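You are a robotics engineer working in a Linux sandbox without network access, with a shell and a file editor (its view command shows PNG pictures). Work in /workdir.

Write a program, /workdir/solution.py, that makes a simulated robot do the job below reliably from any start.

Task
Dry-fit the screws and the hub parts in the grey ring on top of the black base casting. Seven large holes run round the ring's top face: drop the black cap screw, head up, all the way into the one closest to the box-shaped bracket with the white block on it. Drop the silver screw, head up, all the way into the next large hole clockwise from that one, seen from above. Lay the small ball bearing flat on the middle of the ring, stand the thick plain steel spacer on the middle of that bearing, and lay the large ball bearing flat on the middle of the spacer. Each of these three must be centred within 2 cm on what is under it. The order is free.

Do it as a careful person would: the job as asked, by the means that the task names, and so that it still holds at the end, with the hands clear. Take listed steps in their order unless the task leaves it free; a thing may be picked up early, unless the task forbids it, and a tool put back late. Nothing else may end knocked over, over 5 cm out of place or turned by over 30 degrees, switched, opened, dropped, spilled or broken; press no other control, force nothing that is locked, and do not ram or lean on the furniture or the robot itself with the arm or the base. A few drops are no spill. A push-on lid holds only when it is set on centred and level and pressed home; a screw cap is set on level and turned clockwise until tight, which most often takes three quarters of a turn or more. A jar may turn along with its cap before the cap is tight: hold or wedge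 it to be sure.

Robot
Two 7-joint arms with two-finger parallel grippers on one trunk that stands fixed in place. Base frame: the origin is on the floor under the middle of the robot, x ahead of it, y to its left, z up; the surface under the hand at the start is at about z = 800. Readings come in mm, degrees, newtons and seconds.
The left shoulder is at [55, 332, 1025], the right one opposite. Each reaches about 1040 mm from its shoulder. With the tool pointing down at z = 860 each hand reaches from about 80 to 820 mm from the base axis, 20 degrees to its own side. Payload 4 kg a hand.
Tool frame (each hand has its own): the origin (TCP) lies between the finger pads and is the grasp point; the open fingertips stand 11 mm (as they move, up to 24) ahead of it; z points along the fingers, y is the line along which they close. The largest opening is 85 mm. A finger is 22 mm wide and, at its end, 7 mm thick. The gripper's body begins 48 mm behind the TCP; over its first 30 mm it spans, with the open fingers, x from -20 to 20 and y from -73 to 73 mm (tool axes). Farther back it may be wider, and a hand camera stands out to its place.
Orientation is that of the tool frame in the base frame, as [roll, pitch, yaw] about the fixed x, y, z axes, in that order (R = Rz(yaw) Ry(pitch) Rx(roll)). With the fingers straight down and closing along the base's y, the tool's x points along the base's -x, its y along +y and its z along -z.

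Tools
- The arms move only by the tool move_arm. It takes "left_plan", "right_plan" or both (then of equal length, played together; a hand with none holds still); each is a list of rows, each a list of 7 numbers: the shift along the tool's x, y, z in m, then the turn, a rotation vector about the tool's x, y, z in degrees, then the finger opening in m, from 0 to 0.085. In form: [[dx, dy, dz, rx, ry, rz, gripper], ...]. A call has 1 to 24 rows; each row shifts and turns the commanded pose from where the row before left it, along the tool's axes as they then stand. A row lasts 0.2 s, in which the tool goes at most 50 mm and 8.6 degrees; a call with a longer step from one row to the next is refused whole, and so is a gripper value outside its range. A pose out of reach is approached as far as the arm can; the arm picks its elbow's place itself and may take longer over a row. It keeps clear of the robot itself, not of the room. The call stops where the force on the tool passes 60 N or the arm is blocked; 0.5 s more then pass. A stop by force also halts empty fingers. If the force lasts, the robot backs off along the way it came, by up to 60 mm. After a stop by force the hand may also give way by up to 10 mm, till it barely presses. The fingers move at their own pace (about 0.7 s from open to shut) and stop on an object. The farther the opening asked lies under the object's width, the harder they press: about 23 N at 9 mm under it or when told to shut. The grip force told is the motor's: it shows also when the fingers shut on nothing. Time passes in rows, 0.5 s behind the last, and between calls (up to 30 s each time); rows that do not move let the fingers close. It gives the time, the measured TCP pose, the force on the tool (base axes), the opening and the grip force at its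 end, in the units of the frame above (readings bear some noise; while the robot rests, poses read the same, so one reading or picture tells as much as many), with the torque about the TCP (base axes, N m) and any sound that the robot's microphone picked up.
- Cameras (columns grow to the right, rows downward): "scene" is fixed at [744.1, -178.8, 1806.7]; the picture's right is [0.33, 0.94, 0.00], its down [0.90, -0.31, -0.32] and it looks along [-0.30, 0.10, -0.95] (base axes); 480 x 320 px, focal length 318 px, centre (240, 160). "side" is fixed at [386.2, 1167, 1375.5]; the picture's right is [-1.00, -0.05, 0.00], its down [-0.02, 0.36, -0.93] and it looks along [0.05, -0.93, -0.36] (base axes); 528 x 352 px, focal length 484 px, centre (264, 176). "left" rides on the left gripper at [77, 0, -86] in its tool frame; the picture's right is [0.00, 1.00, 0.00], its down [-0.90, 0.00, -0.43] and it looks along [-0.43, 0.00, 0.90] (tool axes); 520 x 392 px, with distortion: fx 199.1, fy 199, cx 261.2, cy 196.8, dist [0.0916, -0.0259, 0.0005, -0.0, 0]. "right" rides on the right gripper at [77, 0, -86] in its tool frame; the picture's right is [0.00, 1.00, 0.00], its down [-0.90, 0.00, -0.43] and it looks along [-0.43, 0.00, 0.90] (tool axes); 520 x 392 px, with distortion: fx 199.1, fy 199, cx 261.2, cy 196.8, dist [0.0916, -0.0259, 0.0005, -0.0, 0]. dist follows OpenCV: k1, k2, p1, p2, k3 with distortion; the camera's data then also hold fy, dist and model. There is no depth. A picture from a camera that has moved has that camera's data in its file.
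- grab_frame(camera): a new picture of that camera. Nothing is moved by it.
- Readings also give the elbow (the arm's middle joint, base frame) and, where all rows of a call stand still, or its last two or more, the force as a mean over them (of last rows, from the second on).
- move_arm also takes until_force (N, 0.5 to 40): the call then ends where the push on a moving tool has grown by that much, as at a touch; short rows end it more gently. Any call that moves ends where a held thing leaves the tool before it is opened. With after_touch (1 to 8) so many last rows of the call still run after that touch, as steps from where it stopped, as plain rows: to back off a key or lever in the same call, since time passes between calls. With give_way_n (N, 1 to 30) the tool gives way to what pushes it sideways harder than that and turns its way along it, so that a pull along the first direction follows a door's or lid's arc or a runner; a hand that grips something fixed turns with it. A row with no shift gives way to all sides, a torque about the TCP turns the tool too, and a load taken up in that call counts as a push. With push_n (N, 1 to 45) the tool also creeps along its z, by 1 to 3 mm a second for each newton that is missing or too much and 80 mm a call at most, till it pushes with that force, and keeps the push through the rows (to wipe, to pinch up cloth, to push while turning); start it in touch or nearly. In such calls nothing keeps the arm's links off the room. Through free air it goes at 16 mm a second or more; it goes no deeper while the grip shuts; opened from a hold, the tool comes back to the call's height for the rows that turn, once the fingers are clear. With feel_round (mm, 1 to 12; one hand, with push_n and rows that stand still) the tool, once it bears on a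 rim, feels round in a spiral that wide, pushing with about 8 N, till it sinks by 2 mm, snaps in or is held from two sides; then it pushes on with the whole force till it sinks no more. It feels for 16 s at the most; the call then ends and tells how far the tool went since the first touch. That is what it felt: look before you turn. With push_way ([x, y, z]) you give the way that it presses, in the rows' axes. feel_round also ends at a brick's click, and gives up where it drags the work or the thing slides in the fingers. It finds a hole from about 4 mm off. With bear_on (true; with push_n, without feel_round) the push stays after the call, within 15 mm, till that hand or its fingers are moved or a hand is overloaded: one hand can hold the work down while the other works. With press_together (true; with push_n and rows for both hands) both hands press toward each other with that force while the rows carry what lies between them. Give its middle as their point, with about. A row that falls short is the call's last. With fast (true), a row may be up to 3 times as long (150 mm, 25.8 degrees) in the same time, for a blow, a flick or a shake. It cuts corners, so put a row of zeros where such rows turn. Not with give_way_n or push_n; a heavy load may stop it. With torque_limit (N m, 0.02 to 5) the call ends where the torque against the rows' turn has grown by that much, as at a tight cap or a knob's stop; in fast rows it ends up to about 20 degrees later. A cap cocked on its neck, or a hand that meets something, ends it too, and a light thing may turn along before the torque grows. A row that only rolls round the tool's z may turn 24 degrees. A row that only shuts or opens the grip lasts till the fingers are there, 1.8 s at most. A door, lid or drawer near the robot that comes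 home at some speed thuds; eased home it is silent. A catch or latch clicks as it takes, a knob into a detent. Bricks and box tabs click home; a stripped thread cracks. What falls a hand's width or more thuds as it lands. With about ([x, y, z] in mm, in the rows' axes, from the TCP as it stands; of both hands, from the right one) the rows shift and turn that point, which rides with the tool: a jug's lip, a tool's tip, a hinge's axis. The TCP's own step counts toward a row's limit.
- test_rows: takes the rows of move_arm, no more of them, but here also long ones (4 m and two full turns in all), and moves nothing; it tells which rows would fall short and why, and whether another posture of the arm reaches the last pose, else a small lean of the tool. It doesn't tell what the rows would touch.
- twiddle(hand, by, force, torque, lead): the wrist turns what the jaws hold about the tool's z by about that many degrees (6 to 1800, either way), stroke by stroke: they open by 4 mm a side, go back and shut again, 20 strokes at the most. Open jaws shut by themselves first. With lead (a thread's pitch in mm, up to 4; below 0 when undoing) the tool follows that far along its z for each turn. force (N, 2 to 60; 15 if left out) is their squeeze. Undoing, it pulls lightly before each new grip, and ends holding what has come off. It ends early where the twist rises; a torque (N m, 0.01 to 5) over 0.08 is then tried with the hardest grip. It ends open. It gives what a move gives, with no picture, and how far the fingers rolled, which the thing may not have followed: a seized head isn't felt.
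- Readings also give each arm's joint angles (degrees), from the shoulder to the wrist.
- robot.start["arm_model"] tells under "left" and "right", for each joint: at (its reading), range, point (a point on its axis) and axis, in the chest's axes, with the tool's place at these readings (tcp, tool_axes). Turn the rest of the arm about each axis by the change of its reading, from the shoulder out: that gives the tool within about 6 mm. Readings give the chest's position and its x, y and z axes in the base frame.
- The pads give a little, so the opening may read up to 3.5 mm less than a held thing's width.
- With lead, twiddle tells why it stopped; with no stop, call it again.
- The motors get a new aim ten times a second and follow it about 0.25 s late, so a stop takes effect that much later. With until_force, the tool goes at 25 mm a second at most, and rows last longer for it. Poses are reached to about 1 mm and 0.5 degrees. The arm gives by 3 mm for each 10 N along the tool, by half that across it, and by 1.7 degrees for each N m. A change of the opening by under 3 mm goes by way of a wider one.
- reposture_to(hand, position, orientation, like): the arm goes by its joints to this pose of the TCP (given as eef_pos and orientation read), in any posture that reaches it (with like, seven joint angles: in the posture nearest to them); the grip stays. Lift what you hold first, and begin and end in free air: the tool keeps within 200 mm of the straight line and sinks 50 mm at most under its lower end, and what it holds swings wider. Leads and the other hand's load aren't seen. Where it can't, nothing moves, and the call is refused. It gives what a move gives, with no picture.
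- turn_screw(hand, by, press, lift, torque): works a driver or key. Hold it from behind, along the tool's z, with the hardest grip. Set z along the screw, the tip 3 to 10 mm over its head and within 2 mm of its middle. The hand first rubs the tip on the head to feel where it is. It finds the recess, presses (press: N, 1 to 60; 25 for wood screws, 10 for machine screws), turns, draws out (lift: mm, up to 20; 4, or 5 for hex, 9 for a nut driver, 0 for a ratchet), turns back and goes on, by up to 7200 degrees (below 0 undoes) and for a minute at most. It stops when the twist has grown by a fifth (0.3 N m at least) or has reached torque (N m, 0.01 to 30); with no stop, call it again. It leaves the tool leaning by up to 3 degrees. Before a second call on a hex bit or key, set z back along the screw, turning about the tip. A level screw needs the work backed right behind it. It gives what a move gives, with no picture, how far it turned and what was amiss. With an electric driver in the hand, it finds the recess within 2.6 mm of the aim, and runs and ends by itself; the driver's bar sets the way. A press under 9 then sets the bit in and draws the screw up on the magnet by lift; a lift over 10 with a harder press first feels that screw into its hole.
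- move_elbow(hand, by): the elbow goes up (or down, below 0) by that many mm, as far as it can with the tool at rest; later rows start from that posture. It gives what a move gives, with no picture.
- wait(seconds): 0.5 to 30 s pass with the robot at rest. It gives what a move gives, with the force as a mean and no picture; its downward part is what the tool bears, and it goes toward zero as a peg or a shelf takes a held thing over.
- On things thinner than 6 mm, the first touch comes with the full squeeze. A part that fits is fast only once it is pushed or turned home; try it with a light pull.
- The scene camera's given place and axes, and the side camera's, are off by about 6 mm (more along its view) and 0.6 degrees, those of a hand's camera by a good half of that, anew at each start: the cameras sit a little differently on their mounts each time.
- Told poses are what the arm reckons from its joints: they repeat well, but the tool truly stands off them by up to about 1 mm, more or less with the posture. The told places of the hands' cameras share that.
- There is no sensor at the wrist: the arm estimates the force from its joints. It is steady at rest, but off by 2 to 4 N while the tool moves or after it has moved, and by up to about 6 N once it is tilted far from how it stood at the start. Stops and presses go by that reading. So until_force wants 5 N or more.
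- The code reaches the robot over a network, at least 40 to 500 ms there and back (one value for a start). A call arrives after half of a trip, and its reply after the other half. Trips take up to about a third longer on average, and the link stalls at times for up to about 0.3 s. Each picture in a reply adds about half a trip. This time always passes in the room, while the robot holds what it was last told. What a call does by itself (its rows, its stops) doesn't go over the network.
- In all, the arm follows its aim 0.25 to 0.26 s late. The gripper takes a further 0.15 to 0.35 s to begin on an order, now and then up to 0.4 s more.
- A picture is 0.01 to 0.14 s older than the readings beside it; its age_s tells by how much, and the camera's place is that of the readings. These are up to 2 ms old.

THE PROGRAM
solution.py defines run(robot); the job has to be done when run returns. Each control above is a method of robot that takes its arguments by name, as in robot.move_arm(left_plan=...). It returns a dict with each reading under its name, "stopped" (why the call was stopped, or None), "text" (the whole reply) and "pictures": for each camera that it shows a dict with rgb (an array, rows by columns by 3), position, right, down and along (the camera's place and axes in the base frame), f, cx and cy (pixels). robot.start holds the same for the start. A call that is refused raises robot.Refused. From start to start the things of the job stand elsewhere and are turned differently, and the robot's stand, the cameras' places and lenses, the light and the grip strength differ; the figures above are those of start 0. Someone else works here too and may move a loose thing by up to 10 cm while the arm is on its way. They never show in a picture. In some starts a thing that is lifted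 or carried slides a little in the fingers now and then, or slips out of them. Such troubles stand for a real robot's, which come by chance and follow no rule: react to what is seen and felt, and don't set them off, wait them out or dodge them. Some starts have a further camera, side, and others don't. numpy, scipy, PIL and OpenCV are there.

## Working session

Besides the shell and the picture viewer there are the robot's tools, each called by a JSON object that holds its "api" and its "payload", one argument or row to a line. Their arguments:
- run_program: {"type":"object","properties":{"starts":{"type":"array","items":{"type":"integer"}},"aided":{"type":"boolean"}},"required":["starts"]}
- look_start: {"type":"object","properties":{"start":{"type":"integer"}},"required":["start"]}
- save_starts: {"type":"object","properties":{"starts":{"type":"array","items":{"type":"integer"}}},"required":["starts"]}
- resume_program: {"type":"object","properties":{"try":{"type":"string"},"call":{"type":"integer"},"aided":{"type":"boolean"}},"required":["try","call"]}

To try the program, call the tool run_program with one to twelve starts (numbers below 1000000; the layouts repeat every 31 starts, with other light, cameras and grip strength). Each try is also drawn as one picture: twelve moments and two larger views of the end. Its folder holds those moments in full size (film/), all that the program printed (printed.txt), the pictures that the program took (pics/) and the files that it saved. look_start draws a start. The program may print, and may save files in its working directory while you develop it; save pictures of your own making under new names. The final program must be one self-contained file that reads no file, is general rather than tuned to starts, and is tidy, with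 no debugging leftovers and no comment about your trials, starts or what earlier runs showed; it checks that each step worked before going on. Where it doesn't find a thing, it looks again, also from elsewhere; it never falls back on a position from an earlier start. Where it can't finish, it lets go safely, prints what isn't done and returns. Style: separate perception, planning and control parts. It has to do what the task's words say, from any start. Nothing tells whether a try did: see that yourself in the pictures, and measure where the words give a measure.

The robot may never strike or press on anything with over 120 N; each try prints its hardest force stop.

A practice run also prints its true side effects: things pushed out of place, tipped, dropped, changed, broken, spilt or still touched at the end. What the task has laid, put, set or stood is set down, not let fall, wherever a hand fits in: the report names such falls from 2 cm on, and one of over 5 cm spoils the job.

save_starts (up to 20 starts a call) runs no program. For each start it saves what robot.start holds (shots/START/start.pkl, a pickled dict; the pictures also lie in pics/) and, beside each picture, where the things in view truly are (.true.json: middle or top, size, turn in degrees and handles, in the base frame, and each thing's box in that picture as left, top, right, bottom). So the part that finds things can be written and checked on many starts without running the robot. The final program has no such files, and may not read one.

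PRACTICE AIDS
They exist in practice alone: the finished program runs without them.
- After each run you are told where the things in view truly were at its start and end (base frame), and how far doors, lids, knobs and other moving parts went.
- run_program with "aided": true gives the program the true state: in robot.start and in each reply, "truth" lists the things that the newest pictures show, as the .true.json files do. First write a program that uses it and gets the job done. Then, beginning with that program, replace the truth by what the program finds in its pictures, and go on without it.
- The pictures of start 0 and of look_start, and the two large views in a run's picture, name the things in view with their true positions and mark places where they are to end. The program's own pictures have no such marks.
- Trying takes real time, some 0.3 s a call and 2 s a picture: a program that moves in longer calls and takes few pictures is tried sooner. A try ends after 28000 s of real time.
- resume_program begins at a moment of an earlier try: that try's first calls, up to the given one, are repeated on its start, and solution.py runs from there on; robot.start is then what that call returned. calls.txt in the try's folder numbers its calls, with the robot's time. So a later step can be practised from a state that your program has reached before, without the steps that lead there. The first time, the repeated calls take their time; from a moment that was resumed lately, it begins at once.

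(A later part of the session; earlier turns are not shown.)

```bash
cd /workdir && cat src/70_job.py
```

```text
# ------------------------------------------------------------------------------------------------
# The job
# ------------------------------------------------------------------------------------------------

TROUBLES = 4  # how often a step may go wrong
SLIPS = 12    # and how often, besides, its thing may slip out of the fingers


class Job:
    def __init__(self, robot):
        self.robot = robot
        self.scene = Scene()
        self.right = Arm(robot, "right", self.scene)
        self.left = Arm(robot, "left", self.scene)
        self.undone = [SILVER_SCREW, CAP_SCREW, *STACK]

    # Getting ready

    def unfold(self):
        """Bring both arms to their rest, with the cameras on top."""
        for arm in (self.left, self.right):
            arm.play([arm.pose.shifted([-35, 0, 1265 - arm.pose.place[2]])], 40.0)
        for arm in (self.left, self.right):
            arm.reposture(*REST[arm.hand])

    def survey_casting(self):
        """Find the ring and the bracket from afar, then measure the ring from close by."""
        arm, scene = self.right, self.scene
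        rest = REST["right"][0]
        for shift in ((0, 0, 0), (50, 130, 30), (90, 0, 50), (50, -120, 30), (30, 280, 30)):
            arm.move(rest.shifted(shift))
            view = arm.calibrate()
            scene.ring = next(filter(None, (refine_ring(view, ring) for ring in search_ring(view))), None)
            scene.bracket = scene.ring and find_bracket(view, scene.ring)
            if scene.bracket is not None:
                break
        else:
            raise Trouble("the ring and the bracket aren't to be seen")
        arm.move(overlooking_pose(arm.reach, scene.ring.middle))
        scene.ring = refine_ring(arm.look(), scene.ring) or scene.ring

    # Finding and picking up

    def glance(self, things, low, high, *floors):
        """Look for things from low to high, and give all sightings.

        Those that are sure, or that bear out an earlier one, are noted in the scene.
        """
        view, scene = self.right.look(), self.scene
        seen = find_things(view, things, low, high, floors, scene)
        for thing, sighting in seen.items():
            known = scene.loose.get(thing)
            if sighting.score > thing.sure or known and level_distance(known.foot, sighting.foot) < 25:
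                scene.loose[thing] = sighting
        return seen

    def glance_round(self, thing, place, distance):
        """Look at the ring, if place is on it, or else at the bench; give the thing's sighting."""
        scene = self.scene
        if scene.is_over_ring(place):
            middle = scene.ring.middle
            seen = self.glance([thing], middle[:2] - 95, middle[:2] + 95, middle[2], scene.stack_top()[2])
        else:
            seen = self.glance(self.undone, np.maximum(place[:2] - distance, BENCH_LOW),
                               np.minimum(place[:2] + distance, BENCH_HIGH), BENCH_Z)
        return seen.get(thing)

    def search(self, thing):
        """Look from one place after another until the thing is seen, or else take the best guess."""
        arm, scene = self.right, self.scene
        last = scene.loose.pop(thing, None)
        faint = []
        for pose in search_poses(scene, arm.reach, last.foot if last else scene.last_held.get(thing)):
            if arm.travel(pose):
                faint.append(self.glance_round(thing, pose.place, 420))
                if thing in scene.loose:
                    return
        if not any(faint):
            raise Trouble(f"the {thing.name} isn't to be seen")
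        scene.loose[thing] = max(filter(None, faint), key=lambda sighting: sighting.score)

    def close_in(self, thing):
        """Come down over a thing, looking again at each stage, and give the grasp that is left."""
        arm, scene = self.right, self.scene
        near = None
        if thing not in scene.loose:
            self.search(thing)
        for _ in range(10):
            grasps = [grasp for grasp, _ in plan_grasps(scene, arm.reach, thing, scene.loose[thing], near)]
            if not grasps:
                del scene.loose[thing]
                raise Trouble(f"no grasp of the {thing.name} is clear and within reach")
            goal = grasps[0].pose
            off, swing = level_distance(arm.pose.place, goal.place), arm.pose.gap_to(goal)[1]
            height = arm.pose.place[2] - goal.place[2]
            if off < 12 and swing < 10 and height < LOW_HOVER + 10:
                return grasps[0]
            if off < 30 and swing < 25 and height < HIGH_HOVER + 20:
                arm.move(goal.raised(LOW_HOVER), step=25.0)
            else:
                self.rise()
                if not any(arm.travel(hover_pose(scene, grasp)) for grasp in grasps[:12]):
                    del scene.loose[thing]
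                    raise Trouble(f"the arm has no way to the {thing.name}")
            near = arm.pose
            if self.glance_round(thing, scene.loose[thing].foot, 140) is not scene.loose[thing]:
                self.rise()
                self.search(thing)
                near = None
        raise Trouble(f"the {thing.name} isn't seen twice in the same place")

    def pick(self, thing):
        arm = self.right
        grasp = self.close_in(thing)
        arm.opening = grasp.opening
        arm.settle(grasp.pose.raised(LOW_HOVER - 10), within=1.2)
        arm.feel_to(grasp.pose, force=8.0)
        if arm.pose.place[2] > grasp.pose.place[2] + 3.5:
            raise Trouble(f"the fingers met something on their way down to the {thing.name}")
        arm.set_fingers(0.0)
        if not thing.fills(arm.width):
            width = arm.width
            arm.set_fingers(grasp.opening)
            raise Trouble(f"the fingers shut to {width:.0f} mm, which isn't the {thing.name}'s width")
        arm.grasp = grasp
        del self.scene.loose[thing]
        arm.move(hover_pose(self.scene, grasp), step=25.0)
        return grasp

    def bring_over_ring(self, hover, *beyond):
        arm, scene = self.right, self.scene
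        if scene.is_over_ring(arm.pose.place):
            arm.move(arm.pose.raised(max(hover.place[2] - arm.pose.place[2], 0)), hover, *beyond, step=25.0)
        elif not (arm.travel(climbing_pose(scene.ring, hover), hover, *beyond) or arm.travel(hover, *beyond)):
            raise Trouble("the arm has no way to the ring")

    def set_down(self, poses):
        """Set what the right hand holds down at the first of the poses that it has a way to."""
        arm = self.right
        for pose in poses:
            if arm.travel(pose.raised(HIGH_HOVER), pose.raised(LOW_HOVER)):
                arm.feel_to(pose.raised(-8))
                arm.release(by=20.0)
                self.rise()
                arm.set_fingers(OPEN)
                return
        raise Trouble(f"the arm has no way to set the {arm.grasp.thing.name} down")

    # Screws

    def fit_screw(self, screw):
        arm, scene = self.right, self.scene
        number = scene.screw_holes()[0 if screw is CAP_SCREW else 1]
        if not (scene.is_over_ring(scene.last_held.get(screw)) and self.feels_seated(screw, number)):
            if not self.drop_in(self.pick(screw), number) and not self.feels_seated(screw, number):
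                raise Trouble(f"the {screw.name} isn't at the bottom of its hole")
        scene.fitted[screw] = scene.ring.holes[number] - HOLE_DEPTH * UP

    def drop_in(self, grasp, number):
        """Put a held screw into its hole and let go; tell whether it is seen to stand at the bottom."""
        arm, scene = self.right, self.scene
        hole = scene.ring.holes[number]
        azimuth = inserting_azimuth(arm.reach, grasp, hole)
        ready = Pose(hole - 90 * heading(azimuth) + 120 * UP, azimuth, grasp.setting_tilt)
        self.bring_over_ring(ready)
        watching = watching_pose(scene.ring, hole)
        self.left.move(watching.shifted([-60, 200, 110]), watching.shifted([0, 70, 30]), watching)
        before = self.left.calibrate()
        self.insert(grasp, number, azimuth, before)
        arm.release(by=16.0)
        arm.move(arm.pose.raised(35), ready, step=25.0)
        height = measure_standing(self.watch(number), before, grasp.thing, scene.ring.holes[number])
        print('standing', height, measure_standing.contrast) #DEV
        return height is not None and height < 4

    def feels_seated(self, screw, number):
        """Press lightly on where a screw's head should be, and tell whether it is all the way down."""
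        arm = self.right
        hole = self.scene.ring.holes[number]
        seat = pose_bringing(finger_corner(0), hole + (screw.length - HOLE_DEPTH) * UP, 0.0, 50.0)
        arm.set_fingers(0.0)
        arm.move(seat.raised(HOLE_DEPTH + 40), seat.raised(HOLE_DEPTH + 5), step=25.0)
        arm.feel_to(seat.raised(-9))
        height = arm.pose.place[2] - seat.place[2]
        print('felt', height) #DEV
        self.withdraw()
        return abs(height) < 4.5

    def watch(self, number):
        """A picture of the left camera, placed by the ring's holes other than that one."""
        view = self.left.look()
        if register(view, self.scene.ring, skip=[number]) is None: print('Trouble? no register') #DEV
        return register(view, self.scene.ring, skip=[number]) or view

    def line_up(self, grasp, number, azimuth, before):
        """Hold a screw upright over its hole, and measure both; give where the hole is."""
        arm, scene = self.right, self.scene
        for _ in range(3):
            hole = scene.ring.holes[number]
            arm.settle(pose_bringing(grasp.point, hole + 12 * UP, azimuth, grasp.setting_tilt), within=3.0)
            scene.ring = refine_ring(arm.look(), scene.ring, least=5) or scene.ring
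            tip = arm.to_base(grasp.point)
            corner = arm.to_base(finger_corner(arm.width))
            bare = np.clip(corner[2] - tip[2] - 8, 10, 24)
            seen = measure_hanging(self.watch(number), before, grasp.thing, tip, heading(azimuth), bare)
            print('hanging', seen and (seen[0]-tip, seen[1]), measure_hanging.contrast, bare, 'hole', scene.ring.holes[number]) #DEV
            if seen is None:
                raise Trouble(f"the {grasp.thing.name} isn't seen under the fingers")
            grasp.point = arm.to_tool(seen[0])
            if abs(seen[1]) < 2.5:
                return scene.ring.holes[number]
            grasp.setting_tilt = arm.pose.tilt + seen[1]
        raise Trouble(f"the {grasp.thing.name} doesn't hang upright")

    def insert(self, grasp, number, azimuth, before):
        arm = self.right
        for _ in range(3):
            hole = self.line_up(grasp, number, azimuth, before)
            mouth = pose_bringing(grasp.point, hole, azimuth, grasp.setting_tilt)
            corner = arm.to_base(finger_corner(arm.width))
            depth = min(20.0, corner[2] - arm.to_base(grasp.point)[2] - 7)
            arm.settle(mouth.raised(4), within=0.8)
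            arm.feel_to(mouth.raised(-depth), force=5.0)
            print('inserted', arm.to_base(grasp.point) - hole) #DEV
            if mouth.place[2] - arm.pose.place[2] < 4:
                arm.feel_round()
                print('felt round', arm.to_base(grasp.point) - hole) #DEV
            if mouth.place[2] - arm.pose.place[2] > min(9.0, depth - 2):
                return
            arm.move(mouth.raised(8))
        raise Trouble(f"the {grasp.thing.name} doesn't go into its hole")

    # Hub parts

    def fit_part(self, part):
        arm, scene = self.right, self.scene
        if scene.is_over_ring(scene.last_held.get(part)):
            arm.move(overlooking_pose(arm.reach, scene.stack_top() + part.height * UP))
            if self.looks_seated(part):
                return
        grasp = self.pick(part)
        if grasp.on_head:
            self.set_down(laying_poses(scene, arm.reach, grasp)[:12])
            grasp = self.pick(part)
        if grasp.on_head:
            raise Trouble(f"the {part.name} can't be grasped by its top end")
        self.stack(grasp)
        if not self.looks_seated(part):
            raise Trouble(f"the {part.name} isn't seen on the middle of its seat")

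    def stack(self, grasp):
        """Lower a held hub part onto the stack till it touches, and let go."""
        arm, scene, part = self.right, self.scene, grasp.thing
        seat = setting_pose(scene, arm.reach, grasp)
        self.bring_over_ring(seat.raised(SETTING_HOVER), seat.raised(20))
        held = self.spot_part(part, arm.to_base(grasp.point))
        print('held', held is not None and arm.to_tool(held) - grasp.point) #DEV
        if held is not None:
            grasp.point = arm.to_tool(held) * [1, 0, 1]
            seat = setting_pose(scene, arm.reach, grasp)
        if level_distance(arm.pose.place, seat.place) > 2.5:
            arm.settle(seat.raised(20), within=1.5)
        touched = arm.feel_to(seat.raised(-12), force=7.0)
        print('touch', touched, arm.pose.place[2] - seat.place[2]) #DEV
        if not touched or arm.pose.place[2] > seat.place[2] + 15:
            raise Trouble(f"the {part.name} doesn't come to rest on its seat")
        arm.release(by=9.0)
        arm.move(arm.pose.raised(LOW_HOVER + 5), step=15.0)
        arm.set_fingers(OPEN)

    def looks_seated(self, part):
        """Tell whether a part is seen on the middle of the stack, and if so note it there."""
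        top = self.scene.stack_top()
        foot = self.spot_part(part, top)
        print('set', foot is not None and foot - top) #DEV
        if foot is None or level_distance(foot, top) > 15:
            return False
        self.scene.loose.pop(part, None)
        self.scene.fitted[part] = foot
        return True

    def spot_part(self, part, foot):
        """Where the foot of a part is that should be near this place; None if it isn't seen."""
        sightings = find_part(self.right.look(), part, foot[:2] - 30, foot[:2] + 30, foot[2])
        print('spot', part.name, [(s.foot - foot, s.score) for s in sightings[:2]]) #DEV
        return sightings[0].foot if sightings and sightings[0].score > FAINT * part.sure else None

    # Keeping out of harm's way

    def rise(self):
        """Lift the right hand straight up, clear of what is on the bench or on the ring."""
        arm, scene = self.right, self.scene
        floor = scene.stack_top()[2] - 20 if scene.is_over_ring(arm.pose.place) else BENCH_Z
        lift = floor + 110 - arm.pose.place[2]
        if lift > 5:
            arm.play([arm.pose.raised(lift)], 25.0)

    def withdraw(self):
        """Bring both hands to their rest, empty and open."""
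        self.rise()
        if self.left.pose.gap_to(REST["left"][0])[0] > 20:
            self.left.move(self.left.pose.shifted([0, 70, 30]), self.left.pose.shifted([-60, 200, 110]),
                           REST["left"][0])
        self.go_to_rest()
        if self.right.grasp:
            self.set_down([self.right.grasp.pose])
            self.go_to_rest()
        if self.right.opening != OPEN:
            self.right.set_fingers(OPEN)

    def go_to_rest(self):
        arm = self.right
        rest, like = REST["right"]
        if arm.pose.gap_to(rest)[0] > 20 and not (self.scene.bracket is None or arm.travel(rest)):
            raise Trouble("the arm has no way back to its rest")
        arm.reposture(rest, like)

    def attempt(self, step, *things):
        """Do a step, beginning anew after any trouble, and tell whether it has worked."""
        troubles = slips = 0
        while troubles < TROUBLES and slips < SLIPS:
            try:
                self.withdraw()
                step(*things)
                return True
            except (Trouble, self.robot.Refused) as trouble:
                print(f"Trouble: {trouble}.")
                slips += isinstance(trouble, Slip)
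                troubles += not isinstance(trouble, Slip)
        return False

    def work(self):
        self.unfold()
        if not self.attempt(self.survey_casting):
            return
        for screw in (SILVER_SCREW, CAP_SCREW):
            if self.attempt(self.fit_screw, screw):
                self.undone.remove(screw)
        for part in STACK:
            if not self.attempt(self.fit_part, part):
                break
            self.undone.remove(part)


def run(robot):
    job = Job(robot)
    try:
        job.work()
        job.attempt(job.withdraw)
    except (Trouble, robot.Refused) as trouble:
        print(f"Trouble: {trouble}.")
    if job.undone:
        print("Not fitted:", ", ".join(thing.name for thing in job.undone))
    else:
        print("Both screws and the three hub parts are fitted.")
```

```bash
cd /workdir && cat src/30_loose.py src/90_dev.py dev/logs.py dev/brief.sh dev/mod.py dev/build.py; ls dev runs | head -80
```

```text
# Loose things

@dataclass(eq=False)
class Sighting:
    foot: np.ndarray      # under the thing's middle, on what it rests on
    score: float
    azimuth: float = 0.0  # the way from a screw's tip to its head, or a lying spacer's foot to its top
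    lean: float = 0.0     # of the spacer's axis from upright


def slope_field(view, grid, step):
    """Unit directions of the brightness slope on a grid, as complex numbers; 0 where it's flat."""
    top = cv2.GaussianBlur(view.sample(view.log, grid), (0, 0), 0.7)
    along_x, along_y = np.gradient(top, step)
    slope = along_x + 1j * along_y
    return slope / np.hypot(np.abs(slope), 0.025) * view.sees(grid)


def circle_votes(field, radius, order):
    """For each cell, the mean outward part of a field on the circle of that radius round it."""
    span = np.arange(-int(radius) - 3, int(radius) + 4)
    offset = span[:, None] + 1j * span
    weight = np.exp(-(np.abs(offset) - radius) ** 2 / 0.7)
    kernel = weight / weight.sum() * np.exp(1j * order * np.angle(offset))
    return sum(cv2.filter2D(part(field).astype(np.float32), -1, part(kernel).astype(np.float32),
                            borderType=cv2.BORDER_CONSTANT) for part in (np.real, np.imag))


def find_part(view, part, low, high, floor):
    """Sightings, best first, of a hub part lying flat at the height floor, from low to high."""
    z = floor + part.height
    step = 1.0
    grid = level_grid(low - part.radius, high + part.radius, z, step)
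    field = slope_field(view, grid, step)
    seen = view.sees(grid).astype(complex)

    def votes(radius, sign):
        share = np.maximum(circle_votes(seen, radius / step, 0), 0.7)
        if sign:
            return sign * circle_votes(field, radius / step, 1) / share
        return circle_votes(field ** 2, radius / step, 2) / share

    score = np.min([votes(*edge) for edge in part.edges], axis=0)
    for radius in part.plain:
        score -= 0.5 * np.maximum(votes(radius, 0), 0)
    return [Sighting(centre_part(view, part, grid[index]) - part.height * UP, float(score[index]))
            for index in peaks(score, 31, 3)]


def centre_part(view, part, top):
    """The middle of a part's top, to a fraction of a pixel."""
    spokes = heading(np.arange(0, 360, 6))
    gap = view.pixel_size(top)

    def sharpness(shifts):
        middles = top + np.insert(shifts, 2, 0, axis=1)[:, None]
        total = 0
        for radius, sign in part.edges:
            rise = np.tanh(view.sample(view.log, middles + (radius + gap) * spokes)
                           - view.sample(view.log, middles + (radius - gap) * spokes))
            total = total + (sign * rise if sign else np.abs(rise)) @ view.sees(top + radius * spokes)
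        return total

    return top + np.append(climb(sharpness, [0, 0], [0.4, 0.4], rounds=3)[0], 0)


def screw_outline(screw, along, across):
    """Distance outside a screw's outline; along runs from its middle toward its head."""
    across = np.abs(across)
    shank = np.maximum(np.abs(along) - screw.length / 2, across - screw.shank / 2)
    head = np.maximum(np.abs(along - (screw.length - screw.head) / 2) - screw.head / 2,
                      across - screw.width / 2)
    return np.minimum(shank, head)


def disc(width):
    return cv2.getStructuringElement(cv2.MORPH_ELLIPSE, (width, width))


class ScrewMap:
    """A level patch from above: how much each cell looks like a screw, and how unlike bare bench.

    The black screw is dark all over. The silver one is as light as the bench, but full of glints.
    """

    def __init__(self, view, screw, grid):
        self.screw, self.grid, self.camera = screw, grid, view.place
        self.top = cv2.GaussianBlur(view.sample(view.log, grid), (0, 0), 0.7)
        ground = cv2.medianBlur(view.sample(view.grey, grid).astype(np.uint8), 37)
        relief = self.top - np.log(ground.astype(np.float32) + 15)
        if screw.black:
            like = np.clip((-relief - 0.3) / 0.5, 0, 1)
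            busy = np.clip((np.abs(relief) - 0.2) / 0.4, 0, 1)
        else:
            rough = cv2.dilate(cv2.morphologyEx(self.top, cv2.MORPH_GRADIENT, disc(3)), disc(5))
            busy = np.clip(np.log(rough / 0.02 + 0.1) / 2, 0, 2)
            like = np.minimum(cv2.erode(busy, disc(7)), 1.2)
        tint = view.sample(view.warmth, grid) - np.median(view.warmth[view.clear > 0])
        other = ~view.sees(grid) | (np.abs(tint) > 0.5)
        self.like, self.busy = np.float32(np.where(other, 0, like)), np.float32(np.where(other, 1, busy))

    def guesses(self, count):
        """Rough middles and azimuths, as x, y, azimuth, of what is shaped most like the screw."""
        like, busy = (cv2.blur(layer, (3, 3))[::2, ::2] for layer in (self.like, self.busy))
        span = np.arange(-36, 37, 2)
        best, best_azimuth = np.zeros_like(like), np.zeros_like(like)
        for azimuth in range(0, 360, 12):
            own = (span[:, None] + 1j * span) * np.exp(-1j * np.radians(azimuth))
            outside = screw_outline(self.screw, own.real, own.imag)
            body, margin = np.float32(outside < 0), np.float32((outside > 5) & (outside < 13))
            score = cv2.filter2D(like, -1, body / body.sum()) - cv2.filter2D(busy, -1, margin / margin.sum())
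            best_azimuth[score > best] = azimuth
            best = np.maximum(best, score)
        return [(*self.grid[::2, ::2][index][:2], best_azimuth[index]) for index in peaks(best, 15, count)]

    def read(self, layer, rows, own, heights=0.0):
        """A layer's values at points of a screw, along + 1j * across, for rows of x, y, azimuth."""
        points = rows[..., :1] + 1j * rows[..., 1:2] + own * np.exp(1j * np.radians(rows[..., 2:]))
        corner = self.grid[0, 0]
        points = points + (points - complex(*self.camera[:2])) * heights / (self.camera[2] - corner[2])
        return ndimage.map_coordinates(layer, [points.real - corner[0], points.imag - corner[1]],
                                       order=1, mode="nearest")

    def align(self, x, y, azimuth):
        """The x, y and azimuth near a guess at which the screw's body covers most of what is like it."""
        body = lattice(np.arange(-23.5, 24), *[np.arange(-7.5, 8)] * 2)
        body = body[np.abs(screw_outline(self.screw, body[:, 0], np.hypot(*body.T[1:])) + 0.5) < 0.6]
        soft = cv2.GaussianBlur(self.like, (0, 0), 1.0)

        def cover(rows):
            return self.read(soft, rows, body[:, :2] @ [1, 1j], body[:, 2]).mean(axis=1)

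        fits = [climb(cover, [x, y, way], [1.5, 1.5, 3], rounds=4) for way in (azimuth, azimuth + 180)]
        self.margin = abs(fits[0][1] - fits[1][1]) #DEV
        return max(fits, key=lambda fit: fit[1])[0]

    def score(self, row):
        """How well the screw stands out from plain bench at that x, y and azimuth."""
        own = lattice(np.arange(-35.5, 36), np.arange(-20.5, 21)) @ [1, 1j]
        outside = screw_outline(self.screw, own.real, own.imag)
        body, margin = outside < 0, (outside > 7) & (outside < 13)
        top, like, busy = (self.read(layer, row, own) for layer in (self.top, self.like, self.busy))
        cover = min(like[body & (own.real > 0)].mean(), like[body & (own.real < 0)].mean(), 1.0)
        if not self.screw.black:
            lightness = 1 + np.median(top[body]) - np.median(top[margin])
            cover = min(cover, self.glint(row) / 0.06, 2 * lightness)
        clutter = np.clip((busy[margin] - 0.7) / 0.4, 0, 1).mean()
        uneven = max(np.ptp(np.percentile(top[margin], (20, 80))) - 0.2, 0)
        MARGINS.append((self.margin, cover, clutter, uneven, cover - 2.5 * clutter - 1.5 * uneven)) #DEV
        return float(cover - 2.5 * clutter - 1.5 * uneven)

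    def glint(self, row):
        """How much lighter than both its sides a line along the shank is."""
        along = np.arange(2, self.screw.length - self.screw.head) - self.screw.length / 2
        profile = np.median(self.read(self.top, row, along[:, None] + 1j * np.arange(-6, 7)), axis=0)
        return max(profile[k] - max(profile[:k].min(), profile[k + 1:].min()) for k in range(4, 9))
MARGINS = [] #DEV


def find_screw(view, screw, low, high, floor):
    """Sightings, best first, of a screw lying at the height floor, from low to high."""
    patch = ScrewMap(view, screw, level_grid(low - 35, high + 35, floor + (screw.width + screw.shank) / 4, 1.0))
    rows = [patch.align(*guess) for guess in patch.guesses(6)]
    return sorted((Sighting(np.append(row[:2], floor), patch.score(row), float(row[2])) for row in rows),
                  key=lambda sighting: -sighting.score)


def spacer_contrast(view, rows, z, lean, gap):
    """How well the spacer's outline bounds a warm tint, for rows of x, y, azimuth of its middle at z."""
    ways = heading(np.arange(0, 360, 5))[:, :2]
    middles = np.insert(rows[:, :2], 2, z, axis=1)[:, None]
    frames = Rotation.from_euler("yz", np.insert(rows[:, 2:], 0, lean, axis=1), degrees=True).as_matrix()
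    centres, radii = view.project(middles), 0
    for radius, ends in SPACER_STEPS:
        rims = np.vstack([8 * UP] + [radius * heading(np.arange(0, 360, 15)) + end * UP for end in ends])
        extents = ((view.project(middles + rims @ frames.swapaxes(1, 2)) - centres) @ ways.T).max(axis=1)
        radii = np.maximum(radii, (extents[..., None] / np.maximum(ways @ ways.T, 0.01)).min(axis=1))

    def read(layer, offset):
        pixels = centres + (radii + offset)[..., None] * ways
        return ndimage.map_coordinates(layer, [pixels[..., 1], pixels[..., 0]], order=1)

    inside, outside, beyond = (read(view.warmth, offset) for offset in (-gap, gap, 2 * gap + 3))
    ground = np.median(beyond, axis=1, keepdims=True)
    step = (inside - outside) / 0.06 + np.abs(read(view.log, gap) - read(view.log, -gap)) / 0.3
    warm = np.clip((inside - ground) / 0.03, 0, 1) * (inside - ground < 0.7)
    spill = np.clip((outside - ground) / np.maximum(inside - ground, 0.08), 0, 1)
    return (np.tanh(step) * warm * (1 - spill ** 2) * read(view.clear, gap)).mean(axis=1)


def fit_spacer(view, guess, floor, lean):
    """A sighting of the spacer near a guess by its outline, if it leans that far."""
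    lying = lean == LYING
    contrast = functools.partial(spacer_contrast, view, lean=lean,
                                 z=floor + (SPACER.radius - 1 if lying else SPACER.height / 2))
    rows = lattice(*(middle + np.arange(-12, 13, 3) for middle in guess[:2]), range(0, 360, 15 if lying else 360))
    start = rows[np.argmax(contrast(rows, gap=2.5 / view.pixel_size(guess)))]
    fits = [climb(functools.partial(contrast, gap=1.5), start + [0, 0, way], [1.5, 1.5, 4], rounds=4)
            for way in ((0, 180) if lying else (0,))]
    (x, y, azimuth), score = max(fits, key=lambda fit: fit[1])
    return Sighting(np.array([x, y, floor]), 2 * score - 1.05, float(azimuth), lean)


def warm_spots(view, low, high, z):
    """The middles of patches as large as the spacer that are warmer in tint than the bench."""
    step = 2.0
    grid = level_grid(low - 50, high + 50, z, step)
    warmth = np.clip(128 + 200 * view.sample(view.warmth, grid), 0, 255)
    warm = np.clip((warmth - cv2.medianBlur(warmth.astype(np.uint8), 71)) / 16, 0, 1) * view.sees(grid)
    span = np.arange(-60, 61, step)
    radius = np.hypot(span[:, None], span)
    body, margin = np.float32(radius < 25), np.float32((radius > 44) & (radius < 60))
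    spots = cv2.filter2D(np.float32(warm), -1, body / body.sum() - 1.5 * margin / margin.sum())
    return [grid[index] for index in peaks(cv2.blur(spots, (5, 5)) - 0.2, 25, 4)]


def find_fallen_spacer(view, spacer, low, high, floor):
    """Like find_part, for a spacer that may also lie on its side or stand on its head."""
    sightings = find_part(view, spacer, low, high, floor)
    for spot in warm_spots(view, low, high, floor + 0.7 * spacer.height):
        upright, lying, on_head = (fit_spacer(view, spot, floor, lean) for lean in (0.0, LYING, 180.0))
        here = [other for other in sightings if level_distance(other.foot, spot) < spacer.width]
        if lying.score > max(upright.score, on_head.score) + 0.05 and lying.score > FAINT * spacer.sure:
            sightings = [other for other in sightings if other not in here or lying.score < spacer.sure]
            sightings.append(lying)
        elif on_head.score > upright.score and all(other.score < spacer.sure for other in here):
            sightings.append(on_head)
    return sorted(sightings, key=lambda sighting: -sighting.score)


def find_things(view, things, low, high, floors, scene):
    """The best sighting, sure or faint, of each of the things on one of the floors, from low to high."""
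    seen, taken = {}, []
    for thing in sorted(things, key=lambda thing: (isinstance(thing, Screw), thing is SPACER, -thing.width)):
        finder = find_screw if isinstance(thing, Screw) else find_part
        if thing is SPACER and thing in scene.last_held:
            finder = find_fallen_spacer
        sightings = [sighting for floor in floors for sighting in finder(view, thing, low, high, floor)]
        for sighting in sorted(sightings, key=lambda sighting: -sighting.score):
            gaps = scene.casting_distance(np.linspace(sighting.foot, view.place, 40), sighting.foot[2])
            if (sighting.score > FAINT * thing.sure and gaps.min() > 3
                    and all(level_distance(sighting.foot, foot) > (width + thing.width) / 2.5
                            for foot, width in taken)):
                seen[thing] = sighting
                if sighting.score > thing.sure:
                    taken.append((sighting.foot, thing.width))
                break
    return seen




import pickle, time, traceback
np.set_printoptions(precision=1, suppress=True, linewidth=200)
NAMES={'cap screw':CAP_SCREW,'zinc screw':SILVER_SCREW,'small ball bearing':SMALL_BEARING,'large steel spacer':SPACER,'large ball bearing':LARGE_BEARING}
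TNAME={v:k for k,v in NAMES.items()}
import builtins
OUT=[]
def print(*a):
    OUT.append(' '.join(str(x) for x in a).replace('array','').split(': the force on the tool changed')[0])
    if str(a[0]).startswith(('Trouble','Not fit','Both')): builtins.print(*a)
LOG=[]; TRUTH={}; JOB=[]
class Spy:
    def __init__(s, robot): s.r=robot; s.start=robot.start; s.Refused=robot.Refused; s.n=0; s.pic=None
    def __getattr__(s, name):
        def call(**kw):
            s.n+=1
            try: r=getattr(s.r,name)(**kw)
            except s.r.Refused as e:
                print('   #%d'%s.n,name,'REFUSED',e); raise
            if name=='grab_frame':
                s.pic=r['pictures'][kw['camera']]
                T={t['name']:t for t in r.get('truth',[])}
                s.T=T
                for n in NAMES:
                    if n in T and n in TRUTH and np.abs(np.subtract(T[n]['centre'],TRUTH[n]['centre'])).max()>1.5:
                        print('      truth:',n,T[n]['centre'],'tilt',T[n].get('tilt'),'yaw',T[n].get('yaw'))
                TRUTH.update(T)
                print('   #%d'%s.n,'picture',kw['camera'],'log',len(LOG))
            elif name=='test_rows':
                if 'short' in r['text']: print('   #%d'%s.n,r['text'][:330])
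            else:
                h=kw.get('hand') or ('left' if 'left_plan' in kw else 'right')
                print('   #%d'%s.n,'t%.0f'%r['time'],name[:4],h[0].upper(),len(kw.get(h+'_plan',[])),r[h+'_eef_pos'],'w',r[h+'_width'],'F',r[h+'_ft_force'],'q',[round(v) for v in r[h+'_joint angles']],'el',[round(v) for v in r[h+'_elbow']],r['stopped'] or '',[l for l in r['text'].split('\n') if 'sound' in l or 'heard' in l or 'reach' in l or 'felt' in l] or '')
            return r
        return call
_mounted=Arm.mounted
def mounted(self, view):
    v=_mounted(self, view); sc=self.scene
    LOG.append(dict(hand=self.hand,pic=self.robot.pic,place=v.place,axes=v.axes,mount=self.mount,width=self.width,tcp=self.pose.place,tool=self.axes,az=self.pose.azimuth,tilt=self.pose.tilt,
        truth=dict(self.robot.T),n=self.robot.n,who=[f.name for f in traceback.extract_stack()[-6:-1]],ring=sc.ring and (sc.ring.middle,sc.ring.yaw),bracket=sc.bracket,
        rtcp=JOB[0].right.pose.place,rtool=JOB[0].right.axes,grasp=JOB[0].right.grasp and (JOB[0].right.grasp.thing.name,JOB[0].right.grasp.point)))
    return v
Arm.mounted=mounted
_init=Job.__init__
def init(self, robot): _init(self, robot); JOB.append(self)
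Job.__init__=init
_find_things=find_things
def find_things(view, things, low, high, floor, *a):
    seen=_find_things(view, things, low, high, floor, *a)
    T=LOG[-1]['truth']
    print('      seen:',[(t.name[:7],s.foot,round(s.score,2),round(s.azimuth),int(s.lean),s.foot[:2]-T[TNAME[t]]['centre'][:2] if TNAME[t] in T else None) for t,s in seen.items()])
    return seen
_run=run
def run(robot):
    try: _run(Spy(robot))
    finally: pickle.dump(LOG,open('log.pkl','wb')); open('dev.txt','w').write('\n'.join(OUT))

from mod import *
def load(r): return pickle.load(open(f'/workdir/runs/{r}/log.pkl','rb'))
def view_of(e):
    v=View(e['pic']); mask_hand(v,e['mount'],e['width']); return v.posed(e['place'],e['axes'])
def scene_of(e):
    sc=Scene(); sc.ring=Ring(*e['ring']); sc.bracket=e['bracket']; return sc
def top(v,c,half,z,step):
    g=level_grid(np.array(c[:2])-half,np.array(c[:2])+half,z,step)
    im=np.dstack([v.sample(v.rgb[...,k],g) for k in range(3)]).clip(0,255).astype(np.uint8)
    return im[::-1,::-1].copy()
RUNS=['008_start3']+['011_start%d'%i for i in (0,1,2,4,5,6,7,8)]
#!/bin/bash
# brief.sh run from to
sed -n "${2:-1},${3:-9999}p" /workdir/runs/$1/dev.txt | sed 's/ F \[[^]]*\] q \[[^]]*\] el \[[^]]*\]//; s/np.float64//g; s/ \+/ /g; s/\(\.[0-9][0-9]\)[0-9]\+/\1/g' | cut -c1-${4:-200}
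import glob,pickle,json,sys,time
sys.path.insert(0,'/workdir/dev')
from sheet import sheet,save
for _f in sorted(glob.glob('/workdir/src/[0-8]*.py')): exec(compile(open(_f).read(),_f,'exec'))
np.set_printoptions(precision=2,suppress=True,linewidth=170)
def start(s): return pickle.load(open(f'/workdir/shots/{s}/start.pkl','rb'))
def start_truth(s):
    T={}
    for f in glob.glob(f'/workdir/shots/{s}/pics/*.true.json'):
        for t in json.load(open(f))['things']: T[t['name']]=t
    return T
NAMES={'cap screw':CAP_SCREW,'zinc screw':SILVER_SCREW,'small ball bearing':SMALL_BEARING,'large steel spacer':SPACER,'large ball bearing':LARGE_BEARING}
import sys,glob,re
mode=sys.argv[1]
src=''.join(open(f).read() for f in sorted(glob.glob('/workdir/src/[0-8]*.py')))
if mode=='final': src=''.join(l for l in src.splitlines(True) if '#DEV' not in l)
else:
    src+=open('/workdir/src/90_dev.py').read()+'\nCHEAT=%s\n'%(mode=='cheat')
    for f in sys.argv[2:]: src+=open(f).read()
open('/workdir/solution.py','w').write(src);compile(src,'solution.py','exec');print(len(src.splitlines()),'lines')
dev:
base.py
brief.sh
build.py
cam.py
ev_all.py
ev_screw.py
ev_spacer.py
kin.py
lib.py
logs.py
mod.py
sheet.py
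sheet_left.png
sheet_right.png
sheet_scene.png
show.py
z.png
z2.png

runs:
003_start3
004_start3
005_start3
006_start3
007_start0
007_start2
007_start7
007_start9
008_start3
009_start3
010_start3
011_start0
011_start1
011_start2
011_start4
011_start5
011_start6
011_start7
011_start8
012_start2
013_start2
013_start8
014_start3
014_start6
014_start7
015_start10
015_start11
015_start12
015_start13
015_start14
015_start15
015_start16
015_start2
```

```bash
cd /workdir && sed -n 1,110p runs/015_start15/dev.txt | sed 's/ q \[[^]]*\] el \[[^]]*\]//; s/np.float64//g; s/ \+/ /g' | cut -c1-220
```

```text
 #1 t2 move L 4 [338.2, 335.8, 1265.2] w 85.1 F [0.9, -1.7, 1.0] 
 #2 t3 move R 4 [338.5, -335.3, 1265.3] w 85.1 F [1.3, -0.7, 0.9] 
 #3 t10 repo L 0 [350.3, 520.1, 1330.1] w 85.1 F [-1.1, -3.1, 0.5] 
 #4 t18 repo R 0 [400.2, -280.2, 1260.2] w 85.1 F [-1.5, 1.1, 1.3] 
 #5 t19 repo R 0 [400.2, -280.1, 1260.1] w 85.1 F [-1.2, 0.7, 1.5] 
 #6 t20 move R 1 [399.5, -280.3, 1260.2] w 85.1 F [-0.9, 0.9, 1.3] 
 #7 picture right log 0
 #8 t23 move R 6 [603.6, -168.2, 1205.7] w 85.1 F [-1.7, 0.9, 1.4] 
 #9 picture right log 1
 #10 t24 move R 1 [603.6, -168.1, 1212.4] w 85.1 F [-0.1, 0.4, 1.5] 
 #12 t26 move R 6 [400.9, -280.6, 1259.5] w 85.1 F [-0.3, 1.5, 2.9] 
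 #13 t28 repo R 0 [399.9, -280.0, 1260.6] w 85.1 F [0.6, 1.5, 1.0] 
 #15 t31 move R 11 [461.5, 119.1, 1001.2] w 85.1 F [-1.2, -0.1, 1.6] 
 #16 picture right log 2
 seen: [('spacer', ([252.1, 178.3, 800. ]), 0.63, 0, 0, ([-2.9, -1.7])), ('black c', ([494.8, 100.6, 800. ]), 0.92, 346, 0, ([-3.2, -0.4])), ('silver ', ([529.4, 199.9, 800. ]), 1.0, 192, 0, ([-2.6, -0.1]))]
 #18 t40 move R 20 [514.4, 196.2, 937.4] w 85.1 F [0.7, -0.8, 1.9] 
 #19 picture right log 3
 seen: [('black c', ([496.8, 100.8, 800. ]), 0.98, 345, 0, ([-1.2, -0.2])), ('silver ', ([530.2, 199.9, 800. ]), 1.0, 194, 0, ([-1.8, -0.1]))]
 #20 t44 move R 3 [513.7, 197.4, 865.6] w 85.1 F [0.1, -0.9, -0.3] 
 #21 picture right log 4
 seen: [('black c', ([496.9, 101.4, 800. ]), 0.91, 343, 0, ([-1.1, 0.4])), ('silver ', ([530. , 200.3, 800. ]), 1.0, 194, 0, ([-2. , 0.3]))]
 #22 t48 move R 1 [514.2, 197.4, 856.1] w 33.9 F [-0.1, 0.1, 0.8] 
 #23 t50 move R 8 [515.0, 195.9, 827.8] w 33.9 F [0.1, 0.3, 1.1] 
 #24 t52 move R 1 [514.5, 196.4, 829.4] w 10.9 F [-0.5, -1.1, 3.1] 
 #25 t53 move R 5 [515.8, 195.6, 852.2] w 0.0 F [-1.2, 0.4, 2.6] stopped in row 3 (right hand): the held thing left the tool; the commanded pose is now the measured one 
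Trouble: the silver screw has slipped out of the fingers.
 #26 t54 move R 3 [514.1, 194.3, 906.9] w 0.0 F [-0.2, 0.6, -0.2] 
 #28 t60 move R 24 [418.4, -79.2, 1159.3] w 0.0 F [0.4, -0.5, 3.5] 
 #29 t61 move R 5 [399.3, -279.8, 1259.8] w 0.0 F [0.3, 0.3, 0.9] 
 #30 t62 repo R 0 [400.2, -279.1, 1259.7] w 0.0 F [-2.0, 3.1, -0.4] 
 #31 t64 move R 1 [400.3, -279.5, 1259.7] w 85.1 F [-2.1, 1.6, 0.9] 
 #33 t67 move R 11 [460.0, 118.5, 1001.3] w 85.1 F [-1.7, 0.1, 0.4] 
 truth: zinc screw [543.0, 198.0, 805.0] tilt 86 yaw 128.0
 #34 picture right log 5
 seen: [('spacer', ([252.1, 178.7, 800. ]), 0.71, 0, 0, ([-2.9, -1.3])), ('black c', ([494.8, 100.8, 800. ]), 0.92, 346, 0, ([-3.2, -0.2])), ('silver ', ([540.4, 197.4, 800. ]), 1.0, 205, 0, ([-2.6, -0.6]))]
 #36 t78 move R 22 [526.0, 190.8, 935.8] w 85.1 F [0.2, 0.0, 0.7] 
 #37 picture right log 6
 seen: [('black c', ([497.2, 100.9, 800. ]), 0.98, 345, 0, ([-0.8, -0.1])), ('silver ', ([542.3, 197.4, 800. ]), 1.0, 206, 0, ([-0.7, -0.6]))]
 #38 t81 move R 3 [527.1, 191.0, 866.8] w 85.1 F [-0.4, -1.7, 1.3] 
 #39 picture right log 7
 seen: [('black c', ([496.9, 101.4, 800. ]), 0.96, 344, 0, ([-1.1, 0.4])), ('silver ', ([540.6, 196.8, 800. ]), 0.99, 204, 0, ([-2.4, -1.2]))]
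 #40 t84 move R 1 [526.0, 190.3, 857.4] w 35.2 F [0.1, 0.6, 1.5] 
 #41 t87 move R 8 [526.3, 190.4, 827.6] w 35.2 F [-0.6, 0.1, 0.6] 
 #42 t88 move R 1 [526.0, 190.3, 829.2] w 10.9 F [-2.3, 0.1, 3.6] 
 #43 t89 move R 5 [526.0, 189.2, 850.8] w 0.0 F [-1.4, -1.4, -0.8] stopped in row 3 (right hand): the held thing left the tool; the commanded pose is now the measured one 
Trouble: the silver screw has slipped out of the fingers.
 #44 t90 move R 3 [525.2, 189.6, 913.2] w 0.0 F [-0.5, 0.7, -0.7] 
 #46 t96 move R 24 [426.7, 0.3, 1120.5] w 0.0 F [0.0, 0.6, 1.8] 
 #47 t98 move R 7 [400.6, -279.1, 1261.4] w 0.0 F [-0.4, 1.6, 0.9] 
 #48 t99 repo R 0 [399.8, -280.2, 1259.9] w 0.0 F [-0.6, 0.3, 0.3] 
 #49 t101 move R 1 [399.8, -280.2, 1260.0] w 85.1 F [-0.4, 0.6, 1.4] 
 #51 t104 move R 11 [460.7, 121.1, 1000.9] w 85.1 F [0.2, -1.2, 0.7] 
 #52 picture right log 8
 seen: [('spacer', ([252.7, 178.6, 800. ]), 0.64, 0, 0, ([-2.3, -1.4])), ('black c', ([495.6, 101. , 800. ]), 0.93, 346, 0, ([-2.4, 0. ])), ('silver ', ([541.9, 197.4, 800. ]), 1.0, 204, 0, ([-2.1, -0.6]))]
 #54 t113 move R 21 [525.8, 190.1, 937.0] w 85.1 F [-0.1, 0.5, 0.3] 
 #55 picture right log 9
 seen: [('black c', ([496.1, 101.6, 800. ]), 0.98, 345, 0, ([-1.9, 0.6])), ('silver ', ([542. , 197.8, 800. ]), 1.0, 204, 0, ([-2. , -0.2]))]
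 #56 t116 move R 3 [526.6, 190.8, 869.4] w 85.1 F [-1.0, 0.3, -0.1] 
 #57 picture right log 10
 seen: [('black c', ([496.4, 101.4, 800. ]), 0.92, 345, 0, ([-1.6, 0.4])), ('silver ', ([541. , 197.2, 800. ]), 1.0, 203, 0, ([-3. , -0.8]))]
 #58 t120 move R 1 [525.2, 190.8, 857.7] w 34.9 F [-0.4, -0.2, 1.6] 
 #59 t122 move R 8 [525.0, 190.7, 827.5] w 34.9 F [0.6, 0.7, 1.2] 
 #60 t124 move R 1 [525.4, 192.6, 833.9] w 0.0 F [0.5, -1.2, 1.3] stopped in row 1 (right hand): the held thing left the tool; the commanded pose is now the measured one 
 #61 t125 move R 1 [525.4, 192.6, 833.9] w 34.9 F [1.1, -0.9, -0.1] 
Trouble: the fingers shut to 0 mm, which isn't the silver screw's width.
 #62 t126 move R 4 [524.7, 192.6, 910.0] w 34.9 F [-0.2, 1.3, 0.8] 
 #64 t132 move R 24 [426.8, -0.0, 1119.7] w 34.9 F [0.4, 0.6, 0.5] 
 #65 t134 move R 7 [401.0, -279.7, 1260.4] w 34.9 F [-1.2, 1.4, 1.4] 
 #66 t135 repo R 0 [400.0, -280.8, 1259.5] w 34.9 F [-0.6, 1.8, 3.0] 
 #67 t136 move R 1 [399.9, -280.6, 1259.6] w 85.1 F [-0.6, 1.5, 2.2] 
 #69 t142 move R 24 [508.3, 161.0, 969.8] w 85.1 F [-0.6, -1.3, 2.7] 
 #70 t143 move R 3 [528.4, 190.4, 936.6] w 85.1 F [1.3, -0.2, 0.6] 
 truth: zinc screw [547.0, 209.0, 805.0] tilt 86 yaw -73.0
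 #71 picture right log 11
 seen: [('black c', ([496.7, 100.8, 800. ]), 0.97, 345, 0, ([-1.3, -0.2])), ('silver ', ([545.4, 207.6, 800. ]), 1.0, 200, 0, ([-1.6, -1.4]))]
 #72 t146 move R 3 [529.1, 201.8, 868.7] w 85.1 F [-0.1, -1.2, -0.6] 
 #73 picture right log 12
 seen: [('black c', ([496.2, 101.6, 800. ]), 0.89, 343, 0, ([-1.8, 0.6])), ('silver ', ([542.8, 207. , 800. ]), 1.0, 200, 0, ([-4.2, -2. ]))]
 #74 t150 move R 1 [527.4, 201.8, 857.5] w 34.9 F [-0.1, -0.2, 0.9] 
 #75 t152 move R 8 [526.3, 200.4, 827.4] w 34.9 F [-0.3, 0.4, -0.4] 
 #76 t153 move R 1 [526.9, 202.7, 832.8] w 0.0 F [0.0, 0.4, 4.8] 
 #77 t154 move R 1 [526.8, 202.6, 832.9] w 34.9 F [0.9, 0.0, -0.4] 
Trouble: the fingers shut to 0 mm, which isn't the silver screw's width.
 #78 t156 move R 4 [526.7, 201.4, 904.6] w 34.9 F [0.4, -0.7, 0.7] 
 #80 t162 move R 24 [425.5, -0.9, 1119.1] w 34.9 F [-0.7, 1.5, 0.2] 
 #81 t164 move R 7 [400.0, -280.9, 1257.4] w 34.9 F [0.3, 1.0, 0.6] 
 #82 t167 repo R 0 [400.1, -279.6, 1259.7] w 34.9 F [0.9, 0.6, 2.0] 
 #83 t169 move R 1 [400.1, -279.6, 1259.8] w 85.1 F [1.2, 0.8, 1.6] 
 #85 t174 move R 24 [516.6, 164.5, 963.2] w 85.1 F [-1.5, -0.1, -0.1] 
 #86 t175 move R 2 [526.2, 201.2, 937.8] w 85.1 F [0.1, -0.4, 1.1] 
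 truth: zinc screw [550.0, 214.0, 805.0] tilt 86 yaw -71.0
 #87 picture right log 13
 seen: [('black c', ([497.1, 100.9, 800. ]), 0.98, 345, 0, ([-0.9, -0.1])), ('silver ', ([549.6, 213.2, 800. ]), 1.0, 200, 0, ([-0.4, -0.8]))]
 #88 t178 move R 3 [533.8, 208.0, 869.9] w 85.1 F [1.2, -0.9, 0.6] 
 #89 picture right log 14
 seen: [('black c', ([496.5, 101.2, 800. ]), 0.78, 343, 0, ([-1.5, 0.2])), ('silver ', ([547.6, 212.8, 800. ]), 1.0, 200, 0, ([-2.4, -1.2]))]
 #90 t182 move R 1 [531.3, 206.7, 857.3] w 35.2 F [-0.9, -0.8, 0.6] 
 #91 t184 move R 8 [531.8, 206.9, 827.8] w 35.2 F [-0.1, -0.1, 1.4] 
 #92 t186 move R 1 [531.8, 206.9, 827.9] w 12.2 F [0.4, 0.0, 0.1] 
 #93 t187 move R 5 [531.6, 207.2, 937.6] w 12.2 F [0.4, -1.0, 0.8] 
 #95 t193 move R 24 [372.6, -79.4, 1234.2] w 12.2 F [-1.6, 1.5, 0.9] 
 #96 t195 move R 9 [540.5, -87.8, 1252.3] w 12.2 F [-0.5, -0.7, 1.5] 
 #97 t201 move L 21 [632.4, 2.0, 1108.1] w 85.1 F [0.2, -1.3, 0.4] 
 truth: zinc screw [564.0, -89.0, 1233.0] tilt 1 yaw 76.0
 #98 picture left log 15
 #99 t203 move R 7 [612.5, -89.1, 1180.8] w 12.2 F [-0.6, -0.1, 3.1] 
 truth: zinc screw [636.0, -91.0, 1162.0] tilt 1 yaw 77.0
 #100 picture right log 16
 #101 picture left log 17
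Trouble? no register
```

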